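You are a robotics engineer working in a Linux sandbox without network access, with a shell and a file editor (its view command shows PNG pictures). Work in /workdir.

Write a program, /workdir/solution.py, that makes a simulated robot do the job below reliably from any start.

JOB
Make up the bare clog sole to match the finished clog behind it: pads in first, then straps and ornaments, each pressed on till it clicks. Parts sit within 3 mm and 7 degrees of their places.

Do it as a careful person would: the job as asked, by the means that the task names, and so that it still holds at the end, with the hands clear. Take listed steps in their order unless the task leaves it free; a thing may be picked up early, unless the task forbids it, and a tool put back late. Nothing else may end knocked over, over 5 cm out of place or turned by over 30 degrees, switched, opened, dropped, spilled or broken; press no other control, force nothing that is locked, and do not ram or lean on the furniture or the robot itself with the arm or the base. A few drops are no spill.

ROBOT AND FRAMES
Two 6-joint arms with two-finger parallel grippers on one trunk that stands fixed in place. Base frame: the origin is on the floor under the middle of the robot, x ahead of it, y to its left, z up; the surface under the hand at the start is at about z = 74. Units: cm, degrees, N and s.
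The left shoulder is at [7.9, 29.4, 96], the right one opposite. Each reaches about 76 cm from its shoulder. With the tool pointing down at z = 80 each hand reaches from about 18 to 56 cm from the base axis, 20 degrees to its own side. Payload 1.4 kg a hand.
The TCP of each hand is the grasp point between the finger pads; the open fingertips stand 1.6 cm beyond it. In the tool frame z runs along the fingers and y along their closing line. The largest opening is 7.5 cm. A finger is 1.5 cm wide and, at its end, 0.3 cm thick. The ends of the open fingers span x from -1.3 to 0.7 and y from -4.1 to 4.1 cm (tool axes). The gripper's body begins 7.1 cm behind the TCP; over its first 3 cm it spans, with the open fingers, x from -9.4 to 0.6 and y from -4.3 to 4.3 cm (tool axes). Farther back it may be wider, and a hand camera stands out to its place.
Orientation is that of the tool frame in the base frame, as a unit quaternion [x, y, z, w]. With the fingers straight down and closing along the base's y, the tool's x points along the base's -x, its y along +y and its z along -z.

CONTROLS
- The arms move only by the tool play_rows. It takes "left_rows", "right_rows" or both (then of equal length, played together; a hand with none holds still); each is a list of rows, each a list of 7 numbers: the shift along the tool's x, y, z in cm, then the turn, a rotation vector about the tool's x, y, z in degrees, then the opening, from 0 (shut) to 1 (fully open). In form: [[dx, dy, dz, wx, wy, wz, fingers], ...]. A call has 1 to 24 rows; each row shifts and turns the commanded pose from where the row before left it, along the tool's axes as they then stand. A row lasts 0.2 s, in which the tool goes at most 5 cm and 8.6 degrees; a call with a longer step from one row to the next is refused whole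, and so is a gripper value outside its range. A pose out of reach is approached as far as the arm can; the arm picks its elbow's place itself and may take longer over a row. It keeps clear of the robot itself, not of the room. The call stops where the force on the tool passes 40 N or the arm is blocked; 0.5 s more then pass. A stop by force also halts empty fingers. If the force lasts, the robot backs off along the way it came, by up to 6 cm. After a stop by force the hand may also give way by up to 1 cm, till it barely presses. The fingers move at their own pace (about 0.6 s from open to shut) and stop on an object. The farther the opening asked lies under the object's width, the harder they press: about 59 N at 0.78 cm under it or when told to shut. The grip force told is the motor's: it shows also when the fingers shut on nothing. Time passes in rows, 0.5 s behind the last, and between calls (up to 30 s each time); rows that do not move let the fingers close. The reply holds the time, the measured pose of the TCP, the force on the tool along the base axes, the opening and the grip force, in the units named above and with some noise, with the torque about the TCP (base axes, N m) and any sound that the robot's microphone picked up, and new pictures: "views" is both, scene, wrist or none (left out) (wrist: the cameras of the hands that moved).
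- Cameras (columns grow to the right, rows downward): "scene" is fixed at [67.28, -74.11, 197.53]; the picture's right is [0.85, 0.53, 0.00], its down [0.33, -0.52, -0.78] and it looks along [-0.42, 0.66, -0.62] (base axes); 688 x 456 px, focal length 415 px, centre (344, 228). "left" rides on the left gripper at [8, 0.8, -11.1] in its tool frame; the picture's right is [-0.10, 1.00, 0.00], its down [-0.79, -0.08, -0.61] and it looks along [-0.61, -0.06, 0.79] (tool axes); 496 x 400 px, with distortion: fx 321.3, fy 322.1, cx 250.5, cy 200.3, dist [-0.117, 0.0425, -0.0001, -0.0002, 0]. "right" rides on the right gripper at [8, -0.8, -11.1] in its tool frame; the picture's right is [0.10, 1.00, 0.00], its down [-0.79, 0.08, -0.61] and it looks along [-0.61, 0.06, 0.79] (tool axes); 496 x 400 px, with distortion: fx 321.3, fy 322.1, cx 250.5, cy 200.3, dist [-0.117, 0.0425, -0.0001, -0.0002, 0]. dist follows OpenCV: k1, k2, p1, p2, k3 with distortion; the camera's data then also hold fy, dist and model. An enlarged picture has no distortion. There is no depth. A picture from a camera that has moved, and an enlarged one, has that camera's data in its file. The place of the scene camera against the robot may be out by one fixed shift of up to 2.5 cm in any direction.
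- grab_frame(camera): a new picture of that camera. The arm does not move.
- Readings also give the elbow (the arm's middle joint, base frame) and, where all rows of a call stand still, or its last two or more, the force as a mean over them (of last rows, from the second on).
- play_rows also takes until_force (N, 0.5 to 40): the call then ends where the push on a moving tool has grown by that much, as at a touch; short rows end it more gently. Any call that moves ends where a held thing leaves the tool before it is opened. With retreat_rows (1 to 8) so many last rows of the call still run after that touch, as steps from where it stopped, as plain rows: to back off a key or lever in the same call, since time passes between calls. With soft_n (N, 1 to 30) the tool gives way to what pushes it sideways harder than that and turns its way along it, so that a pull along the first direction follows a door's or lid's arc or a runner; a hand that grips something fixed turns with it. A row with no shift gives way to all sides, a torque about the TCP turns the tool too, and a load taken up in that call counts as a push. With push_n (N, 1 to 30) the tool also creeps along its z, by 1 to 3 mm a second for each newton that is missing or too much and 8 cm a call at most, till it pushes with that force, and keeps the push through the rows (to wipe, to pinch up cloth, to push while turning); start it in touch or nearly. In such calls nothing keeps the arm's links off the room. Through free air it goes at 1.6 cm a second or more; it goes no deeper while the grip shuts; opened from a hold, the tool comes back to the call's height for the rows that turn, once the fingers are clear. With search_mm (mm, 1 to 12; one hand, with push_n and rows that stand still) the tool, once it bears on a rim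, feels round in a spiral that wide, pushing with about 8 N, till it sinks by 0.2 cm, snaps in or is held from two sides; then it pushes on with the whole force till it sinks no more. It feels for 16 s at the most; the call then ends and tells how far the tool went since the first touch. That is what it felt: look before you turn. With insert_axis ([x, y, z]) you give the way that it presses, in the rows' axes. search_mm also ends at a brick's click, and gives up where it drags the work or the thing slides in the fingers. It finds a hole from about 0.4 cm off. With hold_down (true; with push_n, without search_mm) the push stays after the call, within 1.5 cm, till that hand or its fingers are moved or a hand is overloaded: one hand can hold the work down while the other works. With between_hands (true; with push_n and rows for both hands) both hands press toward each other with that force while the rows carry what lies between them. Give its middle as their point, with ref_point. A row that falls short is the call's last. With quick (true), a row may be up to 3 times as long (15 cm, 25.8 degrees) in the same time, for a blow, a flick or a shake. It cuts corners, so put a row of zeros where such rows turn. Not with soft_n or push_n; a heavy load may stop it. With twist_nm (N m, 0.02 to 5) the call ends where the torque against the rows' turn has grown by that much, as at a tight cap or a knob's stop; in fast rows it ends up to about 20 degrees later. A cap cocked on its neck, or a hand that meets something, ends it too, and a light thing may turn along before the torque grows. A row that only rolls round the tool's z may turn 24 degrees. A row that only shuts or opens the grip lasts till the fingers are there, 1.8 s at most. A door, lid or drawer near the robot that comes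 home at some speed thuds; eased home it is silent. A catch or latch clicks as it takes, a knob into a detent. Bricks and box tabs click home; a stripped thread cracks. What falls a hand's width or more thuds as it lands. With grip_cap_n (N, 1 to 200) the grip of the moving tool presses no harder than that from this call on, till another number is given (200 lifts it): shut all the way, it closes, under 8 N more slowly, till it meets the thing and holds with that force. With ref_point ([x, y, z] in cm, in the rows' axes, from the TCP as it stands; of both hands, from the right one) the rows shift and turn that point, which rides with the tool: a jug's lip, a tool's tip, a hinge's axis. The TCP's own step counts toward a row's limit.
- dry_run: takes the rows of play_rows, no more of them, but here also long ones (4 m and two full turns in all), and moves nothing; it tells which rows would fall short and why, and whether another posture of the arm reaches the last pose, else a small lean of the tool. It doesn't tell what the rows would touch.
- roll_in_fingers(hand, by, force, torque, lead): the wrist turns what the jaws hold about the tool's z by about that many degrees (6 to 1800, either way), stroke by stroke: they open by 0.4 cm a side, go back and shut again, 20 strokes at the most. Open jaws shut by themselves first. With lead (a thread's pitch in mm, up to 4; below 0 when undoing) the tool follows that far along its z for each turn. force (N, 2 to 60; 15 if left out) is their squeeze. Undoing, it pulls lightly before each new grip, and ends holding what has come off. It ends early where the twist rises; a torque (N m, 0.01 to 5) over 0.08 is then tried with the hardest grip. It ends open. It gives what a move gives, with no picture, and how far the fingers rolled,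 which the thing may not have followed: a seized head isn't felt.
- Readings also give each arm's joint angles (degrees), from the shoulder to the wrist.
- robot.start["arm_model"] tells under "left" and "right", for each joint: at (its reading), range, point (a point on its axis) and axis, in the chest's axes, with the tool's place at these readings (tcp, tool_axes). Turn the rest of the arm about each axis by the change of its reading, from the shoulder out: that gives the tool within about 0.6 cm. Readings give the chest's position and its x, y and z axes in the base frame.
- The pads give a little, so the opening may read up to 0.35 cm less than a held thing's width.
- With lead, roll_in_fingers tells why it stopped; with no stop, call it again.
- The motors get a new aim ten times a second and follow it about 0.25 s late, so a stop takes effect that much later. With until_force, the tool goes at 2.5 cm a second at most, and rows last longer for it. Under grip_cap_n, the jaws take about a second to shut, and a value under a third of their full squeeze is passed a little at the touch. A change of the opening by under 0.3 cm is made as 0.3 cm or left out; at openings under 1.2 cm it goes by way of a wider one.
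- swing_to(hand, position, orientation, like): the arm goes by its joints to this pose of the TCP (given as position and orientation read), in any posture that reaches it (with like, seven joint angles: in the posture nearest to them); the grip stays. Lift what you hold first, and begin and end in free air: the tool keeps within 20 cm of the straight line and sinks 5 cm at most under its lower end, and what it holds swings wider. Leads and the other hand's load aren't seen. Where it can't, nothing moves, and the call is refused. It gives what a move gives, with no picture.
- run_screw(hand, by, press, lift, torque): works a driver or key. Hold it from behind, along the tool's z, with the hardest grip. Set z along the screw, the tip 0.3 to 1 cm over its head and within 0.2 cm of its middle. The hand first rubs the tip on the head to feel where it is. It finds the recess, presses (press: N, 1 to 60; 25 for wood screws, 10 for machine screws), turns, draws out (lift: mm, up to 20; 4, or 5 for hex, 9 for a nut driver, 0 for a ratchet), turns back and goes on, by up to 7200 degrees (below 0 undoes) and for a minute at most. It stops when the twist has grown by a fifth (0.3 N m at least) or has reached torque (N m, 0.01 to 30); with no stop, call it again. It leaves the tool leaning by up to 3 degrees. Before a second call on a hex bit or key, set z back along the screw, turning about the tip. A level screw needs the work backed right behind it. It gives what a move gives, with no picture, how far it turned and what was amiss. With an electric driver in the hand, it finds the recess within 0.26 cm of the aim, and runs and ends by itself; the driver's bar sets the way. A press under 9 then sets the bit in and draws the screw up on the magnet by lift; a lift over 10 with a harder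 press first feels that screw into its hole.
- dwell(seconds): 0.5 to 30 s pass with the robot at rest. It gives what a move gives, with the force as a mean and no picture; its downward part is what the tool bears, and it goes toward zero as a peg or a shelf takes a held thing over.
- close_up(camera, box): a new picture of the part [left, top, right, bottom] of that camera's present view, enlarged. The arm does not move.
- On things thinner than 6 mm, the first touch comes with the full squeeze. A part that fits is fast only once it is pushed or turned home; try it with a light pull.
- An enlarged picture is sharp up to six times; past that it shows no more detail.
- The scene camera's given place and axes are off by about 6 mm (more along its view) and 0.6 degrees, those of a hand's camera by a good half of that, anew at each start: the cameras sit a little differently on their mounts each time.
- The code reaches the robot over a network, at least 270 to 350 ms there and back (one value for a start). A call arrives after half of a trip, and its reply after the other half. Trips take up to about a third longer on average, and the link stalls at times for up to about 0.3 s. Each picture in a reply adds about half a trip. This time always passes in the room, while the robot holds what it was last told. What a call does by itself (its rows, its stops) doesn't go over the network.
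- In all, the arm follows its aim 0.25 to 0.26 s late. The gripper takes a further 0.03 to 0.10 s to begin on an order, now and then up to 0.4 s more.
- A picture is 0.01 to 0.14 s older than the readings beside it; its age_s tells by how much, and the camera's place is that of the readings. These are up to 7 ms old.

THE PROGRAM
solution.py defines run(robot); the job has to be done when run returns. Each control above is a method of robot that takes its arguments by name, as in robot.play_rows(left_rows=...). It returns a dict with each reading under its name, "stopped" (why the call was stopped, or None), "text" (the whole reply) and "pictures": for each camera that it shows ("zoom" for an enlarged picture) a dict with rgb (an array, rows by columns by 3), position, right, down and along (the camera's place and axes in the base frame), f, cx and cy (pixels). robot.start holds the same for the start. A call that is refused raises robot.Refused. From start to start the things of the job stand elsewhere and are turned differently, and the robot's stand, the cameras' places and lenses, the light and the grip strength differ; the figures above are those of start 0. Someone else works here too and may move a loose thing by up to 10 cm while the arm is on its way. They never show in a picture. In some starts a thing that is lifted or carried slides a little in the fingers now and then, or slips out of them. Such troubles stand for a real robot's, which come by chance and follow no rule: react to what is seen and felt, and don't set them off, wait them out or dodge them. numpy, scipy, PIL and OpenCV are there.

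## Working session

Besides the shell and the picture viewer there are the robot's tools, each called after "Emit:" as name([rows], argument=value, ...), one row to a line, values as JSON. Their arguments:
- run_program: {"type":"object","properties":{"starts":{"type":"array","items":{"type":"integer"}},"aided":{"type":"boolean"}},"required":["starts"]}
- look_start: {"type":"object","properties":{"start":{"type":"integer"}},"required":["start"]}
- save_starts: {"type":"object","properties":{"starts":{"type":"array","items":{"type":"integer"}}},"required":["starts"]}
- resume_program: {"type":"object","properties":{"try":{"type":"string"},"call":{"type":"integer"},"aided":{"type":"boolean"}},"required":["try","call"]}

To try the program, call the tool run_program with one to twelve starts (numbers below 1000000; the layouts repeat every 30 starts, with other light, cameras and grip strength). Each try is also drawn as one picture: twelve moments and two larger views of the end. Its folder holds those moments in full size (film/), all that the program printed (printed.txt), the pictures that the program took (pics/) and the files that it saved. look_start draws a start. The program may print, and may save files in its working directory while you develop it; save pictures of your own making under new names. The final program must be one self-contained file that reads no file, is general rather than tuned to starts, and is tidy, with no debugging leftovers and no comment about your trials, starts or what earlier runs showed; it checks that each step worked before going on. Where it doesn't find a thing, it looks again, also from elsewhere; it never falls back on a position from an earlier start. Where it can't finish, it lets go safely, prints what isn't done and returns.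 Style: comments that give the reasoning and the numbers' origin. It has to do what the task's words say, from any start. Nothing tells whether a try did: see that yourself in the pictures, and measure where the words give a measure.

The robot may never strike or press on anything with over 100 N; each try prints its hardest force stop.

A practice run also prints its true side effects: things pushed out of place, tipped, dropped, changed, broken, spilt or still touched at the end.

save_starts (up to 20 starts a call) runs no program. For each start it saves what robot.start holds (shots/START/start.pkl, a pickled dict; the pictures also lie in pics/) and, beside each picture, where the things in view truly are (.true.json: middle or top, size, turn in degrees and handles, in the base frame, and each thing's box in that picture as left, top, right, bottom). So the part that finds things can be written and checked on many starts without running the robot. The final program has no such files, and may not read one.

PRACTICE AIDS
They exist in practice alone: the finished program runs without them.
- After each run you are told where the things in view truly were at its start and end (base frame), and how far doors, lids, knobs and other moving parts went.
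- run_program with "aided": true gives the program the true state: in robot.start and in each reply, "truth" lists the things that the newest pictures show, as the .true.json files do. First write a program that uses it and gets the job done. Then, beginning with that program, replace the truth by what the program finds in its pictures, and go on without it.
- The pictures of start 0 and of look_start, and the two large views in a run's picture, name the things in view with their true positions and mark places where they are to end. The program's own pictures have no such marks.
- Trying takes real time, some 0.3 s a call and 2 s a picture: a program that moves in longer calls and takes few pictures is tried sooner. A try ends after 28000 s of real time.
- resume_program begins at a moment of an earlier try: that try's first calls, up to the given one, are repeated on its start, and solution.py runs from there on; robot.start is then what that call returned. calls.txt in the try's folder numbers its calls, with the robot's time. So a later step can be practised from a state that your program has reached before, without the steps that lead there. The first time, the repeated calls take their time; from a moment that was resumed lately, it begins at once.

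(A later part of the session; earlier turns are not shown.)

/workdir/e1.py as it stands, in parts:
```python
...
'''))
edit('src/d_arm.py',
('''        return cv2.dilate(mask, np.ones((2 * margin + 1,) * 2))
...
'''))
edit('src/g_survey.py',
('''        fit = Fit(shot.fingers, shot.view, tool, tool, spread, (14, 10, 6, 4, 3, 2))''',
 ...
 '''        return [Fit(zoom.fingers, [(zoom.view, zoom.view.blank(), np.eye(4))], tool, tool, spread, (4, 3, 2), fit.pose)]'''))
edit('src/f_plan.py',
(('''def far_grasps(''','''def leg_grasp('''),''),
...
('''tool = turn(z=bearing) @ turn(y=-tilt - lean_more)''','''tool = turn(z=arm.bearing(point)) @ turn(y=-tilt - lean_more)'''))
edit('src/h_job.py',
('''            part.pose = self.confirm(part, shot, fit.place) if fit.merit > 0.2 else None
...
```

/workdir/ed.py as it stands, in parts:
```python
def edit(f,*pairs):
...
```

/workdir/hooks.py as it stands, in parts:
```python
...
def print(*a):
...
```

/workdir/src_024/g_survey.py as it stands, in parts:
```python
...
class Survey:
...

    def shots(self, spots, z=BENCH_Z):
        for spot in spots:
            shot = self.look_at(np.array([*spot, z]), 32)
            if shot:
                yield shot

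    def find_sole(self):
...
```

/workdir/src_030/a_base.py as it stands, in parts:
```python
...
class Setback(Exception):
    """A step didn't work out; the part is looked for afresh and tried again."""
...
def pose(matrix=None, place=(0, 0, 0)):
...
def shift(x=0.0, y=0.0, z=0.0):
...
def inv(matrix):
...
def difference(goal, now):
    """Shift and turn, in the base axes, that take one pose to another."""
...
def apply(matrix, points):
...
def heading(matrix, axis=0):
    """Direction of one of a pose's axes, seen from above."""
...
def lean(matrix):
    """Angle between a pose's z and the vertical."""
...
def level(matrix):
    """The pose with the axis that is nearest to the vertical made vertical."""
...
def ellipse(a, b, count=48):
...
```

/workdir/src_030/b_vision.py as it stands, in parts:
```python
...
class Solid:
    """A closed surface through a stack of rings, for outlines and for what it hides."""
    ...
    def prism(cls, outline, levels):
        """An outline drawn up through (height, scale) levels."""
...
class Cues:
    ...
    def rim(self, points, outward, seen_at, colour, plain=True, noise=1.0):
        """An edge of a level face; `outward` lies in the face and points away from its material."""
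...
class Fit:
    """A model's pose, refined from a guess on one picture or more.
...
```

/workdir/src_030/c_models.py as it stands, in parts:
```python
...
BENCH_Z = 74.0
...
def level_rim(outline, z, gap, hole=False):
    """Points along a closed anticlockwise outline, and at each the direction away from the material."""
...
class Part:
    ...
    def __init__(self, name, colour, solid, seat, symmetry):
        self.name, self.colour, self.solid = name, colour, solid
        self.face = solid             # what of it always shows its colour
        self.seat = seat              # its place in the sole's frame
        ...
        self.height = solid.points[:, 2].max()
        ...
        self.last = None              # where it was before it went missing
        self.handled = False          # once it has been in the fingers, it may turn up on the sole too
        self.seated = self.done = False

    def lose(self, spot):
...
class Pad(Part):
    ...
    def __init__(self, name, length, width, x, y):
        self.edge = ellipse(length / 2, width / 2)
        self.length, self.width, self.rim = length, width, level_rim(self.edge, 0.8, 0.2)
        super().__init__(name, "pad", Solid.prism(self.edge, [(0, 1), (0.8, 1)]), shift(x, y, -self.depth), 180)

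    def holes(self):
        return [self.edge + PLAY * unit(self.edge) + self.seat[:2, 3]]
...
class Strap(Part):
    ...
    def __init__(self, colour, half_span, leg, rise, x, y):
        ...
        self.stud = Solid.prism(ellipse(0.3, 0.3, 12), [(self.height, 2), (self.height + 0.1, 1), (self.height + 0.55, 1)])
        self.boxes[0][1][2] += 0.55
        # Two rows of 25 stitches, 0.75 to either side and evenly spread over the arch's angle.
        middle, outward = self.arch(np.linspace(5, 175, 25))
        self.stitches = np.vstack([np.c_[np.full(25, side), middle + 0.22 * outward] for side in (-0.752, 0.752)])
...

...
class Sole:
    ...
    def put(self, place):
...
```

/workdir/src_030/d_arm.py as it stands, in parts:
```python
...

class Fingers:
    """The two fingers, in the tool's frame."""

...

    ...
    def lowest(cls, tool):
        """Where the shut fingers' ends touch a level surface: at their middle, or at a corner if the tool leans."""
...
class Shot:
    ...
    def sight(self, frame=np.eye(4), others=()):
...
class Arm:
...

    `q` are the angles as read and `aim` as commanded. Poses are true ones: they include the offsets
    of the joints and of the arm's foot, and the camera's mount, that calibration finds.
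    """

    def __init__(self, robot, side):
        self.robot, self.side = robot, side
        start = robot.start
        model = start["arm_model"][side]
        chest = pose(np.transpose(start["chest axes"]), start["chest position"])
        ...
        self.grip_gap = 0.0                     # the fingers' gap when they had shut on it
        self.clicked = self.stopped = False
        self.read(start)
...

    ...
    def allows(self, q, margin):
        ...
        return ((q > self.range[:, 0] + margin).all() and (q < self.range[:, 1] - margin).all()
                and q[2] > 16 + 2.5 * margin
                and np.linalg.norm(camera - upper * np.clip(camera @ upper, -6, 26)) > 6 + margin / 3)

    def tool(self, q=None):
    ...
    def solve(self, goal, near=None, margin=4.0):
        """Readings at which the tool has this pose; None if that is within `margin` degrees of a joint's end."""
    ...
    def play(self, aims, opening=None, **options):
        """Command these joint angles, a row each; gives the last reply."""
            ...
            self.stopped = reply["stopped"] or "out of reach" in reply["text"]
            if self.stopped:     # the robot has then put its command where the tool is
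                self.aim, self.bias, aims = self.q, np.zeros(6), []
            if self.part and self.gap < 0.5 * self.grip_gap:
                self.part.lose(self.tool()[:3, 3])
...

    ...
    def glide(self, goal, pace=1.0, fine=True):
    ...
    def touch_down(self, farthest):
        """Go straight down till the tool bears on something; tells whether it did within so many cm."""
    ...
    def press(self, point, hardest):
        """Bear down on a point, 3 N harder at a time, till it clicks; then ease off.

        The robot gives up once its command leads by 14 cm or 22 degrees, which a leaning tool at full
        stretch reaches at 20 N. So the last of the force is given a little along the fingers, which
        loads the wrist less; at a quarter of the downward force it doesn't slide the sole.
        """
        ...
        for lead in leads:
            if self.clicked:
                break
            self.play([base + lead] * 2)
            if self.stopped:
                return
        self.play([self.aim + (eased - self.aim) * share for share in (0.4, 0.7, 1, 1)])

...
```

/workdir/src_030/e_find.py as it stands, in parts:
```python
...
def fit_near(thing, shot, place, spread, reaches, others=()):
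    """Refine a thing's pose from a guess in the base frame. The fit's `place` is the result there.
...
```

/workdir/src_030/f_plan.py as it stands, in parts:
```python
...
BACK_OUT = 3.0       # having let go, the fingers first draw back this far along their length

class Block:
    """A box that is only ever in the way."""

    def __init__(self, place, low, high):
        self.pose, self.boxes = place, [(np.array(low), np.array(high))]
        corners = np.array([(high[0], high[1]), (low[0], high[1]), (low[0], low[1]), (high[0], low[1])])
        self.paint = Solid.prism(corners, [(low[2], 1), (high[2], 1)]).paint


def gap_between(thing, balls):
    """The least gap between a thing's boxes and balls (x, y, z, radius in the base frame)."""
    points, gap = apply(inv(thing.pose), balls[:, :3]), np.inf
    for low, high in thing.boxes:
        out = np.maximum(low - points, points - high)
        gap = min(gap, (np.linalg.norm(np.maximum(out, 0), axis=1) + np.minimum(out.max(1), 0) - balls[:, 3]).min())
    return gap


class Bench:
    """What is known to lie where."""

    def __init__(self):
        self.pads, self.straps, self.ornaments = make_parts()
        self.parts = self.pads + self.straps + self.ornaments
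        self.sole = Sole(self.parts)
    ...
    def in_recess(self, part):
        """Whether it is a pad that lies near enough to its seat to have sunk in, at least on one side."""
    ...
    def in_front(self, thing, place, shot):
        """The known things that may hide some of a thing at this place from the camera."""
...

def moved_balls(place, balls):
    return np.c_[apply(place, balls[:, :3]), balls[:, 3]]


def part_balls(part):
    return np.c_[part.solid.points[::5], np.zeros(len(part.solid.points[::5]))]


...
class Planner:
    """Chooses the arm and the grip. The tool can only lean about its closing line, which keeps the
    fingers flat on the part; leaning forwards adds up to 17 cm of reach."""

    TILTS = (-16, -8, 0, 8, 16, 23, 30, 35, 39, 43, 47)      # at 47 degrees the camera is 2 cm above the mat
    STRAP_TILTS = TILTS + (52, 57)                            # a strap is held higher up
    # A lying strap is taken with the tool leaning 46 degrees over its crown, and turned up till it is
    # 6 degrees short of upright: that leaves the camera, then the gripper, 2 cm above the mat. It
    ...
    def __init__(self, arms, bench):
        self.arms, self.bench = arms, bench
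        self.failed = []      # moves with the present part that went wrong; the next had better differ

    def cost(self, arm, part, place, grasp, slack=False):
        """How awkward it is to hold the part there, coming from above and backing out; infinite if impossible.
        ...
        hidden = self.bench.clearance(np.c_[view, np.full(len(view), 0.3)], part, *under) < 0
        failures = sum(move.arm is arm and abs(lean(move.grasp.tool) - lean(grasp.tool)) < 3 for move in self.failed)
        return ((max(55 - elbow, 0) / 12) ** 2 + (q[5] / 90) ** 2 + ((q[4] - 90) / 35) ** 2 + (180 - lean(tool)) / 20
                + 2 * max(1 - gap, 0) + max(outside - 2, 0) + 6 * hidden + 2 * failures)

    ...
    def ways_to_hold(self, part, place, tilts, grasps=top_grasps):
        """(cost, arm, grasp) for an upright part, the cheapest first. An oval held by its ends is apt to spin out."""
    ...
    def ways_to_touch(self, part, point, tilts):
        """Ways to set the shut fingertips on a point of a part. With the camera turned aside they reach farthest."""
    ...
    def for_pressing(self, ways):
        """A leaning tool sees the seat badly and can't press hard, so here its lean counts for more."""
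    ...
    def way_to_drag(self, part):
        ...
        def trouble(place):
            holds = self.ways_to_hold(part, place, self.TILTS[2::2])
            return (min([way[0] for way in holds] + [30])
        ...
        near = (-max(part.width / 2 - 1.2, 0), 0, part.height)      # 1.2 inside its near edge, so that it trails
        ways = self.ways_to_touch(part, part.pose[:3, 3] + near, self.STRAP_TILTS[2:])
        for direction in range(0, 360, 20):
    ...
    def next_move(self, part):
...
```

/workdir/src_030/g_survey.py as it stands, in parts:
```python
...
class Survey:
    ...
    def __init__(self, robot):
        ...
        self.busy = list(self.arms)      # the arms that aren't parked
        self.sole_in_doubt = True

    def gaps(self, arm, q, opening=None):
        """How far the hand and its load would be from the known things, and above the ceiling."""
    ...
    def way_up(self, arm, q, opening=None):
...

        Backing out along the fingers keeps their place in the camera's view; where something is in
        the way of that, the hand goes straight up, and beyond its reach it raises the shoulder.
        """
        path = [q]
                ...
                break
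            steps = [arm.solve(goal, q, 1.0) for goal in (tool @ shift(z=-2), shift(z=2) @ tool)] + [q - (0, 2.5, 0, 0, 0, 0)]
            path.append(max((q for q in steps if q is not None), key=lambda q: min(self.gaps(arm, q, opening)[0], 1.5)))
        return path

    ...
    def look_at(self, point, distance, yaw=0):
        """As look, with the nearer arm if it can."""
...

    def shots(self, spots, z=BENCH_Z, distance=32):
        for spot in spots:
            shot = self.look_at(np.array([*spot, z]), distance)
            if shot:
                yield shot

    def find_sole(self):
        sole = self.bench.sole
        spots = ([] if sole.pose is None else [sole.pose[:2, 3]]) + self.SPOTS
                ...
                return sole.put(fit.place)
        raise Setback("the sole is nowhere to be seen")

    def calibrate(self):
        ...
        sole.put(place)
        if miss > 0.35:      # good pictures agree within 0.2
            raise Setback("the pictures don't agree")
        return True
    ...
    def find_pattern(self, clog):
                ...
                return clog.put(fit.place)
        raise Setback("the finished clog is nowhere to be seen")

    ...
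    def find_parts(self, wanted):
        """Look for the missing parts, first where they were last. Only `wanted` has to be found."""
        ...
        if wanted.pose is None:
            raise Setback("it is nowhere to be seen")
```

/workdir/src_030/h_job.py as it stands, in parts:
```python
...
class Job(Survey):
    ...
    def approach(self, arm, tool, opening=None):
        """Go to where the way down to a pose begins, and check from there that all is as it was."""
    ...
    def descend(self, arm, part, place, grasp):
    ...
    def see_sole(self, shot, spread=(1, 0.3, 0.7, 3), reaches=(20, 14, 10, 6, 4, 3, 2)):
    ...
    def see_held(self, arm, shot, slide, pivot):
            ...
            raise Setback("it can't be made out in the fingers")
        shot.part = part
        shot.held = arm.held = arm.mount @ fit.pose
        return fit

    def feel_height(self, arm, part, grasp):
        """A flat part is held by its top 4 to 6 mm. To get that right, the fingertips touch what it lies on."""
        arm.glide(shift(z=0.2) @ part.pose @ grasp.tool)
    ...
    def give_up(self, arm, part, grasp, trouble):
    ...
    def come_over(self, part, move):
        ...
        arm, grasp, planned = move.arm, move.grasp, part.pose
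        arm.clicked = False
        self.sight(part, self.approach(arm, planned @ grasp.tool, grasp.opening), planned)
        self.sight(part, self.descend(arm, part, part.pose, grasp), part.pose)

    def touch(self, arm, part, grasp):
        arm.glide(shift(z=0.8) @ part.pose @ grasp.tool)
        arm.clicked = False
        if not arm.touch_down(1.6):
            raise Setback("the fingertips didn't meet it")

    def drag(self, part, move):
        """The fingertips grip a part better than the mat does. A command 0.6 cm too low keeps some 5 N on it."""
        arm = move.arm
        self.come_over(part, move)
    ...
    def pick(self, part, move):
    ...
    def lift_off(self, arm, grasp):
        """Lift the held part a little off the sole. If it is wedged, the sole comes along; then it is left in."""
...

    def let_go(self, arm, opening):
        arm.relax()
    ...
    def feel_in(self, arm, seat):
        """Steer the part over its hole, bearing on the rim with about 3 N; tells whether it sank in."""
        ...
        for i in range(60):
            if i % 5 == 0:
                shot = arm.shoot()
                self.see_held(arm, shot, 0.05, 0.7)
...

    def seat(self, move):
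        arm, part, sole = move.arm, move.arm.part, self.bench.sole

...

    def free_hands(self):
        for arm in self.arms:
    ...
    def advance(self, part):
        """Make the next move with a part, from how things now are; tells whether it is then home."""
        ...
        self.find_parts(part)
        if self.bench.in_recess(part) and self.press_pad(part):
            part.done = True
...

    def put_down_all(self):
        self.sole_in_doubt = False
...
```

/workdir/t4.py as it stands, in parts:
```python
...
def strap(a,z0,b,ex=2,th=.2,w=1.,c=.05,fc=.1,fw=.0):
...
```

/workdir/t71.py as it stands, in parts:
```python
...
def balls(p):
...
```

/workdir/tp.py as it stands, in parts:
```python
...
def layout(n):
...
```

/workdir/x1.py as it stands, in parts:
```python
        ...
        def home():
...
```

```bash
cd /workdir && cat ed.py && python3 - <<'E'
from ed import edit
# ---- geometry helpers move before the arms
edit('src/f_plan.py',
 (('class Block:','class Bench:'),''),
 (('def moved_balls(','def part_balls('),''),
 ('''    TILTS = (-16, -8, 0, 8, 16, 23, 30, 35, 39, 43, 47)      # at 47 degrees the camera is 2 cm above the mat
    STRAP_TILTS = TILTS + (52, 57)                            # a strap is held higher up
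''','''    TILTS = (-30, -23, -16, -8, 0, 8, 16, 23, 30, 35, 39, 43, 47)      # at 47 the camera is 2 cm above the mat
    STRAP_TILTS = TILTS + (52, 57)                                      # a strap is held higher up
'''),
 ('''        self.failed = []      # moves with the present part that went wrong; the next had better differ
''','''        self.failed = []      # (arm, pose) where moves with the present part went wrong; the next had better differ
'''),
 ('''        failures = sum(move.arm is arm and abs(lean(move.grasp.tool) - lean(grasp.tool)) < 3 for move in self.failed)
''','''        failures = sum(np.exp(-np.sum((difference(tool, at) / 15) ** 2)) for other, at in self.failed if other is arm)
'''),
 ('6 * hidden + 2 * failures','6 * hidden + 3 * failures'),
 ('self.ways_to_hold(part, place, self.TILTS[2::2])','self.ways_to_hold(part, place, self.TILTS[::2])'),
 ('near, self.STRAP_TILTS[2:])','near, self.STRAP_TILTS)'),
)
edit('src/d_arm.py',
 ('''class Fingers:
''','''class Block:
    """A box that is only ever in the way."""

    def __init__(self, place, low, high):
        self.pose, self.boxes = place, [(np.array(low), np.array(high))]
        corners = np.array([(high[0], high[1]), (low[0], high[1]), (low[0], low[1]), (high[0], low[1])])
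        self.paint = Solid.prism(corners, [(low[2], 1), (high[2], 1)]).paint


def moved_balls(place, balls):
    return np.c_[apply(place, balls[:, :3]), balls[:, 3]]


def gap_between(thing, balls):
    """The least gap between a thing's boxes and balls (x, y, z, radius in the base frame)."""
    points, gap = apply(inv(thing.pose), balls[:, :3]), np.inf
    for low, high in thing.boxes:
        out = np.maximum(low - points, points - high)
        gap = min(gap, (np.linalg.norm(np.maximum(out, 0), axis=1) + np.minimum(out.max(1), 0) - balls[:, 3]).min())
    return gap


class Fingers:
'''),
 ('''    of the joints and of the arm's foot, and the camera's mount, that calibration finds.
    """
''','''    of the joints and of the arm's foot, and the camera's mount, that calibration finds.
    """

    # The robot keeps its hands 2.2 cm from the plate that the arms stand on, whatever their opening.
    # Both shapes are fitted to where dry_run says that rows would fall short.
    PLATE, HAND = Block(np.eye(4), (-20, -42, 80.4), (14.4, 42, 85.4)), Fingers(3.0).balls
'''),
 ('self.clicked = self.stopped = False','self.clicked = self.stopped = self.adrift = False'),
 ('''                and q[2] > 16 + 2.5 * margin
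                and np.linalg.norm(camera - upper * np.clip(camera @ upper, -6, 26)) > 6 + margin / 3)
''','''                and 16 + 2.5 * margin < q[2] < 166 - margin
                and np.linalg.norm(camera - upper * np.clip(camera @ upper, -6, 26)) > 6.3 + margin / 3
                and gap_between(self.PLATE, moved_balls(tool, self.HAND)) > 2.4 + margin / 4)
'''),
 ('''            if self.stopped:     # the robot has then put its command where the tool is
                self.aim, self.bias, aims = self.q, np.zeros(6), []
''','''            # After a stop the robot puts its command where the tool is. At its limits it may also shift
            # the command without a word; then the lead that is reckoned here is more than the load explains.
            self.adrift = np.abs(self.aim - self.q - self.bias).max() > 4 + 0.8 * abs(self.load)
            if self.stopped or self.adrift:
                self.aim, self.bias = self.q, np.zeros(6)
            if self.stopped:
                aims = []
'''),
 ('''        The robot gives up once its command leads by 14 cm or 22 degrees, which a leaning tool at full
        stretch reaches at 20 N. So the last of the force is given a little along the fingers, which
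''','''        The robot gives up once its command leads by 15 cm or 20 degrees, which a leaning tool at full
        stretch reaches at 20 N. So the last of the force is given a little along the fingers, which
'''),
 ('''            if self.clicked:
                break
            self.play([base + lead] * 2)
            if self.stopped:
                return
''','''            ahead = difference(self.tool(base + lead), self.tool())
            if self.clicked or np.linalg.norm(ahead[:3]) > 14.5 or np.linalg.norm(ahead[3:]) > 19.5:
                break
            self.play([base + lead] * 2)
            if self.stopped or self.adrift:
                return
'''),
)
edit('src/g_survey.py',
 ('''        Backing out along the fingers keeps their place in the camera's view; where something is in
        the way of that, the hand goes straight up, and beyond its reach it raises the shoulder.
''','''        Backing out along the fingers keeps their place in the camera's view; where something is in the
        way of that, the hand goes straight up. Rather than stretch the elbow, it raises the shoulder.
'''),
 ('''            steps = [arm.solve(goal, q, 1.0) for goal in (tool @ shift(z=-2), shift(z=2) @ tool)] + [q - (0, 2.5, 0, 0, 0, 0)]
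            path.append(max((q for q in steps if q is not None), key=lambda q: min(self.gaps(arm, q, opening)[0], 1.5)))
''','''            ways = [arm.solve(goal, q, 1.0) for goal in (tool @ shift(z=-2), shift(z=2) @ tool)]
            ways = [way for way in ways if way is not None and way[2] > min(q[2], 30)] + [q - (0, 2.5, 0, 0, 0, 0)]
            path.append(max(ways, key=lambda way: min(self.gaps(arm, way, opening)[0], 1.5)))
'''),
 ('''        if miss > 0.35:      # good pictures agree within 0.2
''','''        if miss > 0.6:      # the wrist's sag, which changes with its posture, leaves up to 0.4
'''),
 ('''    def shots(self, spots, z=BENCH_Z, distance=32):
        for spot in spots:
            shot = self.look_at(np.array([*spot, z]), distance)
''','''    def shots(self, spots, z=BENCH_Z):
        """Pictures of these spots. After each search in vain they are taken from another side."""
        distance, yaw = ((32, 0), (27, 45), (27, -45))[self.vain_searches % 3]
        for spot in spots:
            shot = self.look_at(np.array([*spot, z]), distance, yaw)
'''),
 ('''        self.sole_in_doubt = True

''','''        self.sole_in_doubt, self.vain_searches = True, 0

'''),
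 ('''        raise Setback("the sole is nowhere to be seen")''','''        raise self.not_found("the sole")'''),
 ('''        raise Setback("the finished clog is nowhere to be seen")''','''        raise self.not_found("the finished clog")'''),
 ('''            raise Setback("it is nowhere to be seen")''','''            raise self.not_found("it")'''),
 ('''    def find_sole(self):
''','''    def not_found(self, name):
        self.vain_searches += 1
        return Setback(f"{name} is nowhere to be seen")

    def find_sole(self):
'''),
)
edit('src/c_models.py',
 ('''        self.boxes[0][1][2] += 0.55
''','''        self.boxes[0][1][2] += 0.55
        self.rim = level_rim(ellipse(0.3, 0.3), self.height + 0.55, 0.2)
'''),
 ('''        self.handled = False          # once''','''        self.rim = None               # the edge of its top
        self.handled = False          # once'''),
 ('''        self.length, self.width, self.rim = length, width, level_rim(self.edge, 0.8, 0.2)
        super().__init__(name, "pad", Solid.prism(self.edge, [(0, 1), (0.8, 1)]), shift(x, y, -self.depth), 180)
''','''        super().__init__(name, "pad", Solid.prism(self.edge, [(0, 1), (0.8, 1)]), shift(x, y, -self.depth), 180)
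        self.length, self.width, self.rim = length, width, level_rim(self.edge, 0.8, 0.2)
'''),
)
edit('src/h_job.py',
 ('''        shot.part = part
        shot.held = arm.held = arm.mount @ fit.pose
        return fit
''','''        shot.part = part
        shot.held = arm.held = arm.mount @ fit.pose
        if isinstance(part, Ornament) and np.linalg.norm((fit.pose - guess)[:3, 3]) > max(3 * slide, 0.3):
            raise Setback("it has slid in the fingers, so its height there isn't known")
        return fit
'''),
 (('''            arm.clicked = False
            arm.touch_down(2)
            self.give_up(arm, arm.part, grasp, "it is wedged''','    def let_go('),'''            arm.clicked = False
            if arm.touch_down(2):
                self.leave_in_sole(arm, grasp)
            raise Setback("the sole moved when it was lifted off")

    def leave_in_sole(self, arm, grasp):
        part, sole = arm.part, self.bench.sole
        part.seated = True
        sole.put(sole.pose)
        self.let_go(arm, grasp.opening)
        part.done = arm.clicked

'''),
 ('''            if i % 5 == 0:
''','''            if i % 5 == 0 and not arm.clicked:
'''),
 (('''        arm.clicked = False
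        found = self.feel_in(''','    def free_hands('),'''        try:
            self.push_in(arm, move.to)
        except Setback:
            if arm.part:
                self.lift_off(arm, move.grasp)
            raise
        self.leave_in_sole(arm, move.grasp)

    def gauge(self, part):
        """A part's pose in its seat's frame, or None if it isn't near. One picture can't tell its height from its place."""
        sole, sights = self.bench.sole, []
        part.seated = True
        sole.put(sole.pose)
        for yaw in (50, -50):
            shot = self.look_at(apply(part.pose, (0, 0, part.height)), 23, yaw)
            if shot:
                self.see_sole(shot)
                zoom = shot.arm.zoom(shot, apply(part.pose, (0, 0, part.height)), 14)
                seat = fit_near(sole, zoom, sole.pose, (0.2, 0.1, 0.3, 0.5), (6, 4, 3, 2)).pose @ part.seat
                sights.append(zoom.sight(seat, self.bench.in_front(part, part.pose, shot)))
        reaches = (10, 7, 5, 3, 2) if isinstance(part, Ornament) else (22, 16, 12, 8, 5, 3, 2)
        fit = Fit(part, sights, np.eye(4), np.eye(4), (0.5, 0.5, 0.5, 8, 8, 5), reaches)
        return fit.pose if fit.score > 0.7 else None

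    def press_home(self, part):
        """Press a part that sits in its hole with the shut fingertips; tells whether it is then home.

        A pad always needs this, as the fingers that hold it come to rest on the sole. Where no click
        comes, the cameras tell whether the part is down. If it leans, its high side is pressed.
        """
        top = part.rim[0][0, 2]
        for presses in range(4):
            place = self.gauge(part)
            if place is None or np.linalg.norm(place[:2, 3]) > 0.35 or abs(heading(place)) > 6:
                break
            high = max(apply(place, part.rim[0]), key=lambda point: point[2])
            if presses and high[2] - top < 0.1 + 0.06 * presses and np.linalg.norm(place[:3, 3]) < 0.25:
                return True
            point = apply(part.pose, (*high[:2] * min(lean(place) / 5, 0.6), top))
            ways = self.planner.for_pressing(self.planner.ways_to_touch(part, point, Planner.TILTS))
            if presses == 3 or not ways:
                break
            _, arm, grasp = ways[0]
            self.see_sole(self.approach(arm, part.pose @ grasp.tool, 0))
            self.see_sole(self.descend(arm, part, part.pose, grasp))
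            self.touch(arm, part, grasp)
            arm.press(Fingers.lowest(arm.tool()), 21 if isinstance(part, Pad) else 33)
            arm.glide(arm.tool() @ shift(z=-BACK_OUT))
            if arm.clicked:
                return True
        seat = part.pose
        part.lose(seat[:3, 3])
        if place is not None:
            part.pose = level(seat @ place)
        return False

'''),
 ('''    def seat(self, move):
''','''    def push_in(self, arm, seat):
        """Find the hole and press. A strap that needs more force can be let go there; an ornament might fall off."""
        part, arm.clicked = arm.part, False
        if not self.feel_in(arm, seat):
            raise Setback("it didn't go into its hole")
        arm.touch_down(part.depth)
        if not isinstance(part, Pad):
            arm.press(apply(arm.tool(), arm.held[:3, 3]), 30)
        if isinstance(part, Ornament) and not arm.clicked:
            raise Setback("it didn't click")

    def seat(self, move):
'''),
 (('''        if self.bench.in_recess(part) and self.press_pad''','    def put_down_all('),'''        if (part.seated or self.bench.in_recess(part)) and self.press_home(part):
            part.done = True
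            return True
        self.find_parts(part)
        move = self.planner.next_move(part)
        try:
            if move.kind == "drag":
                self.drag(part, move)
            else:
                self.pick(part, move)
                (self.seat if move.kind == "seat" else self.put_down)(move)
        except Setback:
            self.planner.failed.append((move.arm, move.arm.tool()))
            raise
        return part.done

    def persist(self, name, attempt, times):
        """Repeat an attempt till it tells that it is done. A setback may have shifted the sole, so that is found afresh."""
        self.planner.failed, self.vain_searches = [], 0
        for _ in range(times):
            try:
                if self.sole_in_doubt:
                    self.find_sole()
                if attempt():
                    return
            except (Setback, self.refused) as trouble:
                print(f"{name}: {trouble}.")
                self.sole_in_doubt = True
            if self.vain_searches == 4:
                break
        raise Setback(f"{name} is given up")

    def inspect(self):
        """A last look at the ornaments, and with them at their straps. One that isn't there counts as loose again."""
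        for ornament in self.bench.ornaments:
            place = self.gauge(ornament)
            if place is None or np.linalg.norm(place[:3, 3]) > 0.6:
                ornament.lose(ornament.pose[:3, 3])
        return True

    def fit_all(self):
        bench = self.bench
        # Low straps go before high ones, and so do their ornaments: then the fingers have most room.
        for part in bench.pads + bench.straps + sorted(bench.ornaments, key=lambda ornament: ornament.strap.height):
            if not part.done:
                self.persist("The " + part.name, lambda: self.advance(part), 20)

    def make_up_clog(self):
        self.persist("The calibration", self.calibrate, 4)
        self.persist("The pattern", self.read_pattern, 4)
        self.fit_all()
        self.persist("The last look", self.inspect, 3)
        self.fit_all()

'''),
)
E
sed -i 's/hook(Job, .gauge., lambda r, s, pad:/hook(Job, "gauge", lambda r, s, pad:/' hooks.py; ./build.sh dev && echo built; (timeout 570 python3 tp.py 5 16 9 22 2 4 6 8 > /tmp/tp1.txt 2>&1 &  timeout 570 python3 tp.py 19 21 25 13 7 10 11 14 > /tmp/tp2.txt 2>&1; wait); cat /tmp/tp1.txt /tmp/tp2.txt
```

```text
def edit(f,*pairs):
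    f='/workdir/'+f; s=open(f).read()
    for a,b in pairs:
        if isinstance(a,tuple):
            assert s.count(a[0])==1,(f,a,s.count(a[0])); i=s.index(a[0]); j=s.index(a[1],i+1) if a[1] else len(s); s=s[:i]+b+s[j:]
        else:
            assert s.count(a)==1,(f,a,s.count(a)); s=s.replace(a,b)
    open(f,'w').write(s)
built
5 sole [34.  7.] -100 lo:R0(78) ro:R16(48) ye:L46>L0(81) re:L0(89) bl:L8(86) ? ? ? 2s
16 sole [36.  7.] -74 lo:R0(69) ro:R16(49) ye:L0(68) re:L0(81) bl:R46>L0(91) ? ? fl:L0(71) 3s
9 sole [40.  7.] 11 lo:L8(76) ro:R16(89) ye:L0(51) re:L16(84) bl:L0(76) br:R16(56) br:L8(60) fl:R23(51) 4s
22 sole [48. 16.] -86 lo:L16(78) ro:L35>L0(89) ye:L16(74) re:L23(92) bl:L46>L0(63) br:R0>L0(59) br:L0(60) fl:R8>L0(60) 24s
2 sole [52. 14.] -95 lo:L0(61) ro:L23(93) ye:L46>L16(59) re:L0>L46>L8(47) bl:L8(55) br:L8(51) br:L16(55) fl:L0(57) 9s
4 sole [56. 18.] -85 lo:L23(44) ro:L39>L0(53) ye:L23(53) re:L16(46) bl:L46>L16(56) br:L23(70) br:L23(55) fl:L8(45) 8s
6 sole [49.  9.] -104 lo:L16(59) ro:R16>L0(68) ye:L16(61) re:L0>R46>L8(49) bl:L8(55) br:L23(83) br:L0(53) fl:L0(58) 16s
8 sole [47. 16.] -90 lo:L23(87) ro:L35>L0(78) ye:L16(81) re:L46>L0(60) bl:L0>R46>L0(66) br:L0(62) br:L0(57) fl:L0(67) 16s
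19 sole [54.  8.] -86 lo:drag[63. 15.]L43>L30(65) ro:R8>L0(49) ye:L30(51) re:L23(50) bl:L16(45) br:L23(64) br:L30(55) fl:L23(49) 18s
21 sole [59. 18.] -107 lo:R8>L23(61) ro:L47>L23(54) ye:L35(83) re:L30(75) bl:L23(59) br:L23(56) br:L23(57) fl:L16(51) 10s
25 sole [54. 15.] -84 lo:R23>L8(57) ro:L39>L0(61) ye:L23(54) re:L8>R46>L23(66) bl:L16(61) br:R0>L16(59) br:L23(53) ? 22s
13 sole [59.  8.] -94 lo:R8>L35(56) ro:R39>L23(55) ye:L35(42) re:L47>L30(41) bl:L30(53) br:L30(53) br:R35(55) fl:L35(43) 15s
7 sole [58.  7.] -112 lo:L23(41) ro:R23>L23(45) ye:L30(57) re:L30(61) bl:L46>L23(43) br:L30(61) br:R23(43) fl:R30(43) 9s
10 sole [48. 12.] -81 lo:L8(59) ro:L16(95) ye:L16(60) re:L46>L8(58) bl:L0>R46>L0(54) br:L16(81) br:L16(61) fl:L8(56) 9s
11 sole [43. 11.] -85 lo:R16(55) ro:L23(120) ye:L46>L0(53) re:L23(96) bl:L0(75) br:R23(57) br:L0(63) fl:L0(60) 6s
14 sole [50. 14.] -93 lo:L0(51) ro:L16(79) ye:L46>L8(47) re:L8(56) bl:L8(63) br:L0(59) br:L0(50) fl:L0(60) 6s
```

```bash
cd /workdir && grep -h "MOVE.*ornament" runs/030_start46/log.txt | cut -c1-90 | awk '{print $4,$6,$7,$8}' | sort | uniq -c | sort -rn | head -5; cat > t72.py <<'E'
import sys
sys.argv=sys.argv[:1]
from tp import *
arms,b=layout(16); P=Planner(arms,b)
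for p in b.pads+b.straps: p.seated=True
b.sole.put(b.sole.pose); b.mat_outline=cv2.convexHull(np.array([(14,-25),(14,40),(76,40),(76,-25)],np.float32))
b.ornaments[2].pose=None
for part in (b.ornaments[0],b.ornaments[2]):
  for x in (17.5,19,21,24):
    out=[]
    for y in (-18,-8,0,8,18,30):
        part.pose=shift(x,y,74)
        try:
            m=P.next_move(part); T=part.pose@m.grasp.tool; q=m.arm.solve(T)
            tilt=np.degrees(np.arctan2(T[2,0],-T[2,2]))
            out.append('%s %s tilt%.0f q6 %.0f c%.1f'%(m.kind,m.arm.side[0],-tilt,q[5],P.cost(m.arm,part,part.pose,m.grasp)))
        except Setback as e: out.append('FAIL')
    print(part.name[:5],x,' | '.join(out),flush=True)
  part.pose=None
E
timeout 570 python3 t72.py
```

```text
      2 brass [ 19.2 -12.44]
      2 brass [ 18.82 -11.89]
      2 brass [ 18.81 -11.88]
      1 brass [ 19.4 -12.4]
      1 brass [ 19.28 -12.3
brass 17.5 FAIL | FAIL | FAIL | FAIL | FAIL | FAIL
brass 19 carry r tilt-23 q6 7 c1.2 | seat l tilt-23 q6 56 c1.8 | seat l tilt-23 q6 26 c1.3 | seat l tilt-23 q6 65 c2.0 | seat l tilt-23 q6 25 c1.3 | seat l tilt-23 q6 -0 c1.2
brass 21 seat r tilt-16 q6 -14 c0.8 | seat r tilt-16 q6 -3 c0.8 | seat l tilt-16 q6 3 c0.8 | seat l tilt-16 q6 -3 c0.8 | seat l tilt-16 q6 -14 c0.8 | seat l tilt-16 q6 37 c1.1
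brass 24 seat r tilt0 q6 -22 c0.1 | seat l tilt0 q6 4 c0.0 | seat l tilt0 q6 -1 c0.0 | seat l tilt0 q6 -8 c0.0 | seat l tilt0 q6 -22 c0.1 | seat l tilt0 q6 50 c0.3
flowe 17.5 FAIL | FAIL | FAIL | FAIL | FAIL | FAIL
flowe 19 carry r tilt-23 q6 7 c1.2 | carry r tilt-23 q6 19 c1.2 | carry l tilt-23 q6 26 c1.3 | carry l tilt-23 q6 65 c2.0 | carry l tilt-23 q6 25 c1.3 | carry l tilt-23 q6 -0 c1.2
flowe 21 carry r tilt-16 q6 -14 c0.8 | carry r tilt-16 q6 -3 c0.8 | carry l tilt-16 q6 3 c0.8 | carry l tilt-16 q6 -3 c0.8 | carry l tilt-16 q6 -14 c0.8 | carry l tilt-16 q6 37 c1.1
flowe 24 seat r tilt0 q6 -22 c0.1 | seat l tilt0 q6 4 c0.0 | seat l tilt0 q6 -1 c0.0 | seat l tilt0 q6 -8 c0.0 | seat l tilt0 q6 -22 c0.1 | seat l tilt0 q6 50 c0.3
```

```bash
cd /workdir && python3 - <<'E'
from ed import edit
edit('src/f_plan.py',
 ('''    TILTS = (-30, -23, -16, -8, 0, 8, 16, 23, 30, 35, 39, 43, 47)      # at 47 the camera is 2 cm above the mat
    STRAP_TILTS = TILTS + (52, 57)                                      # a strap is held higher up
''','''    # At the ends of this range the gripper's body or the camera is 2 cm above the mat. A strap is held higher up.
    TILTS = (-37, -30, -23, -16, -8, 0, 8, 16, 23, 30, 35, 39, 43, 47)
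    STRAP_TILTS = TILTS + (52, 57)
'''),
 ('self.ways_to_hold(part, place, self.TILTS[::2])','self.ways_to_hold(part, place, self.TILTS[1::2])'),
 ('''    fingers flat on the part; leaning forwards adds up to 17 cm of reach."""''','''    fingers flat on the part; leaning forwards adds up to 17 cm of reach, leaning back 7 cm near the robot."""'''))
E
sed -i 's/for x in (17.5,19,21,24)/for x in (15.5,16.5,17.5,18.3)/; s/for y in (-18,-8,0,8,18,30)/for y in (-12,4,22)/; s/for part in (b.ornaments\[0\],b.ornaments\[2\])/for part in (b.ornaments[0],)/' t72.py; timeout 570 python3 t72.py; ./build.sh dev
```

```text
brass 15.5 FAIL | FAIL | FAIL
brass 16.5 FAIL | FAIL | FAIL
brass 17.5 FAIL | FAIL | FAIL
brass 18.3 carry r tilt-30 q6 33 c1.9 | carry l tilt-30 q6 43 c3.8 | carry l tilt-30 q6 16 c2.2
```

```bash
cd /workdir && ls && wc -l src/*.py solution.py && cat build.sh && cat sm.sh
```

```text
__pycache__
ba.pkl
build.sh
cal.pkl
dev.py
devlib.py
dryrows.pkl
e1.py
ed.py
exp.py
hooks.py
j.pkl
k.pkl
kin.py
lib.py
mont.py
orn.pkl
pics
raw.py
replay.py
runs
shots
sm.sh
solution.py
src
src_021
src_024
src_026
src_028
src_030
start0
straps.pkl
t1.py
t10.py
t11.py
t12.py
t13.py
t14.py
t15.py
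t16.py
t17.py
t18.py
t19.py
t2.py
t20.py
t21.py
t22.py
t23.py
t24.py
t25.py
t26.py
t27.py
t28.py
t29.py
t3.py
t30.py
t31.py
t32.py
t33.py
t34.py
t35.py
t36.py
t37.py
t38.py
t39.py
t4.py
t40.py
t41.py
t42.py
t43.py
t44.py
t45.py
t46.py
t47.py
t48.py
t49.py
t5.py
t50.py
t51.py
t52.py
t53.py
t54.py
t55.py
t56.py
t57.py
t58.py
t59.py
t6.py
t60.py
t61.py
t62.py
t63.py
t64.py
t65.py
t66.py
t67.py
t68.py
t69.py
t7.py
t70.py
t71.py
t72.py
t8.py
t9.py
tab.py
tp.py
tp2.py
tp3.py
tp4.py
tr.py
u.py
v
x1.py
x10.py
x11.py
x12.py
x2.py
x3.py
x4.py
x5.py
x6.py
   118 src/a_base.py
   257 src/b_vision.py
   205 src/c_models.py
   403 src/d_arm.py
   117 src/e_find.py
   304 src/f_plan.py
   256 src/g_survey.py
   375 src/h_job.py
  2152 solution.py
  4187 total
#!/bin/sh
# ./build.sh -> final program ; ./build.sh dev -> with logging harness
cd /workdir
if [ "$1" = dev ]; then cat src/*.py dev.py hooks.py > solution.py; else cat src/*.py > solution.py; fi
python3 -m py_compile solution.py
#!/bin/sh
# short summary of runs
for r in "$@"; do echo "== $r"; grep -E "calib|PATTERN|MOVE|PRINT|IN |PRESS|TOUCH|LIFT|MEASURE|GONE|EXC|missing|TEXT" runs/$r/log.txt | grep -v "heard: snap" | sed -E 's/ [0-9]+s\]/]/; s/scores.*vs/vs/; s/ornament//; s/ +/ /g' | cut -c1-150; done
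```

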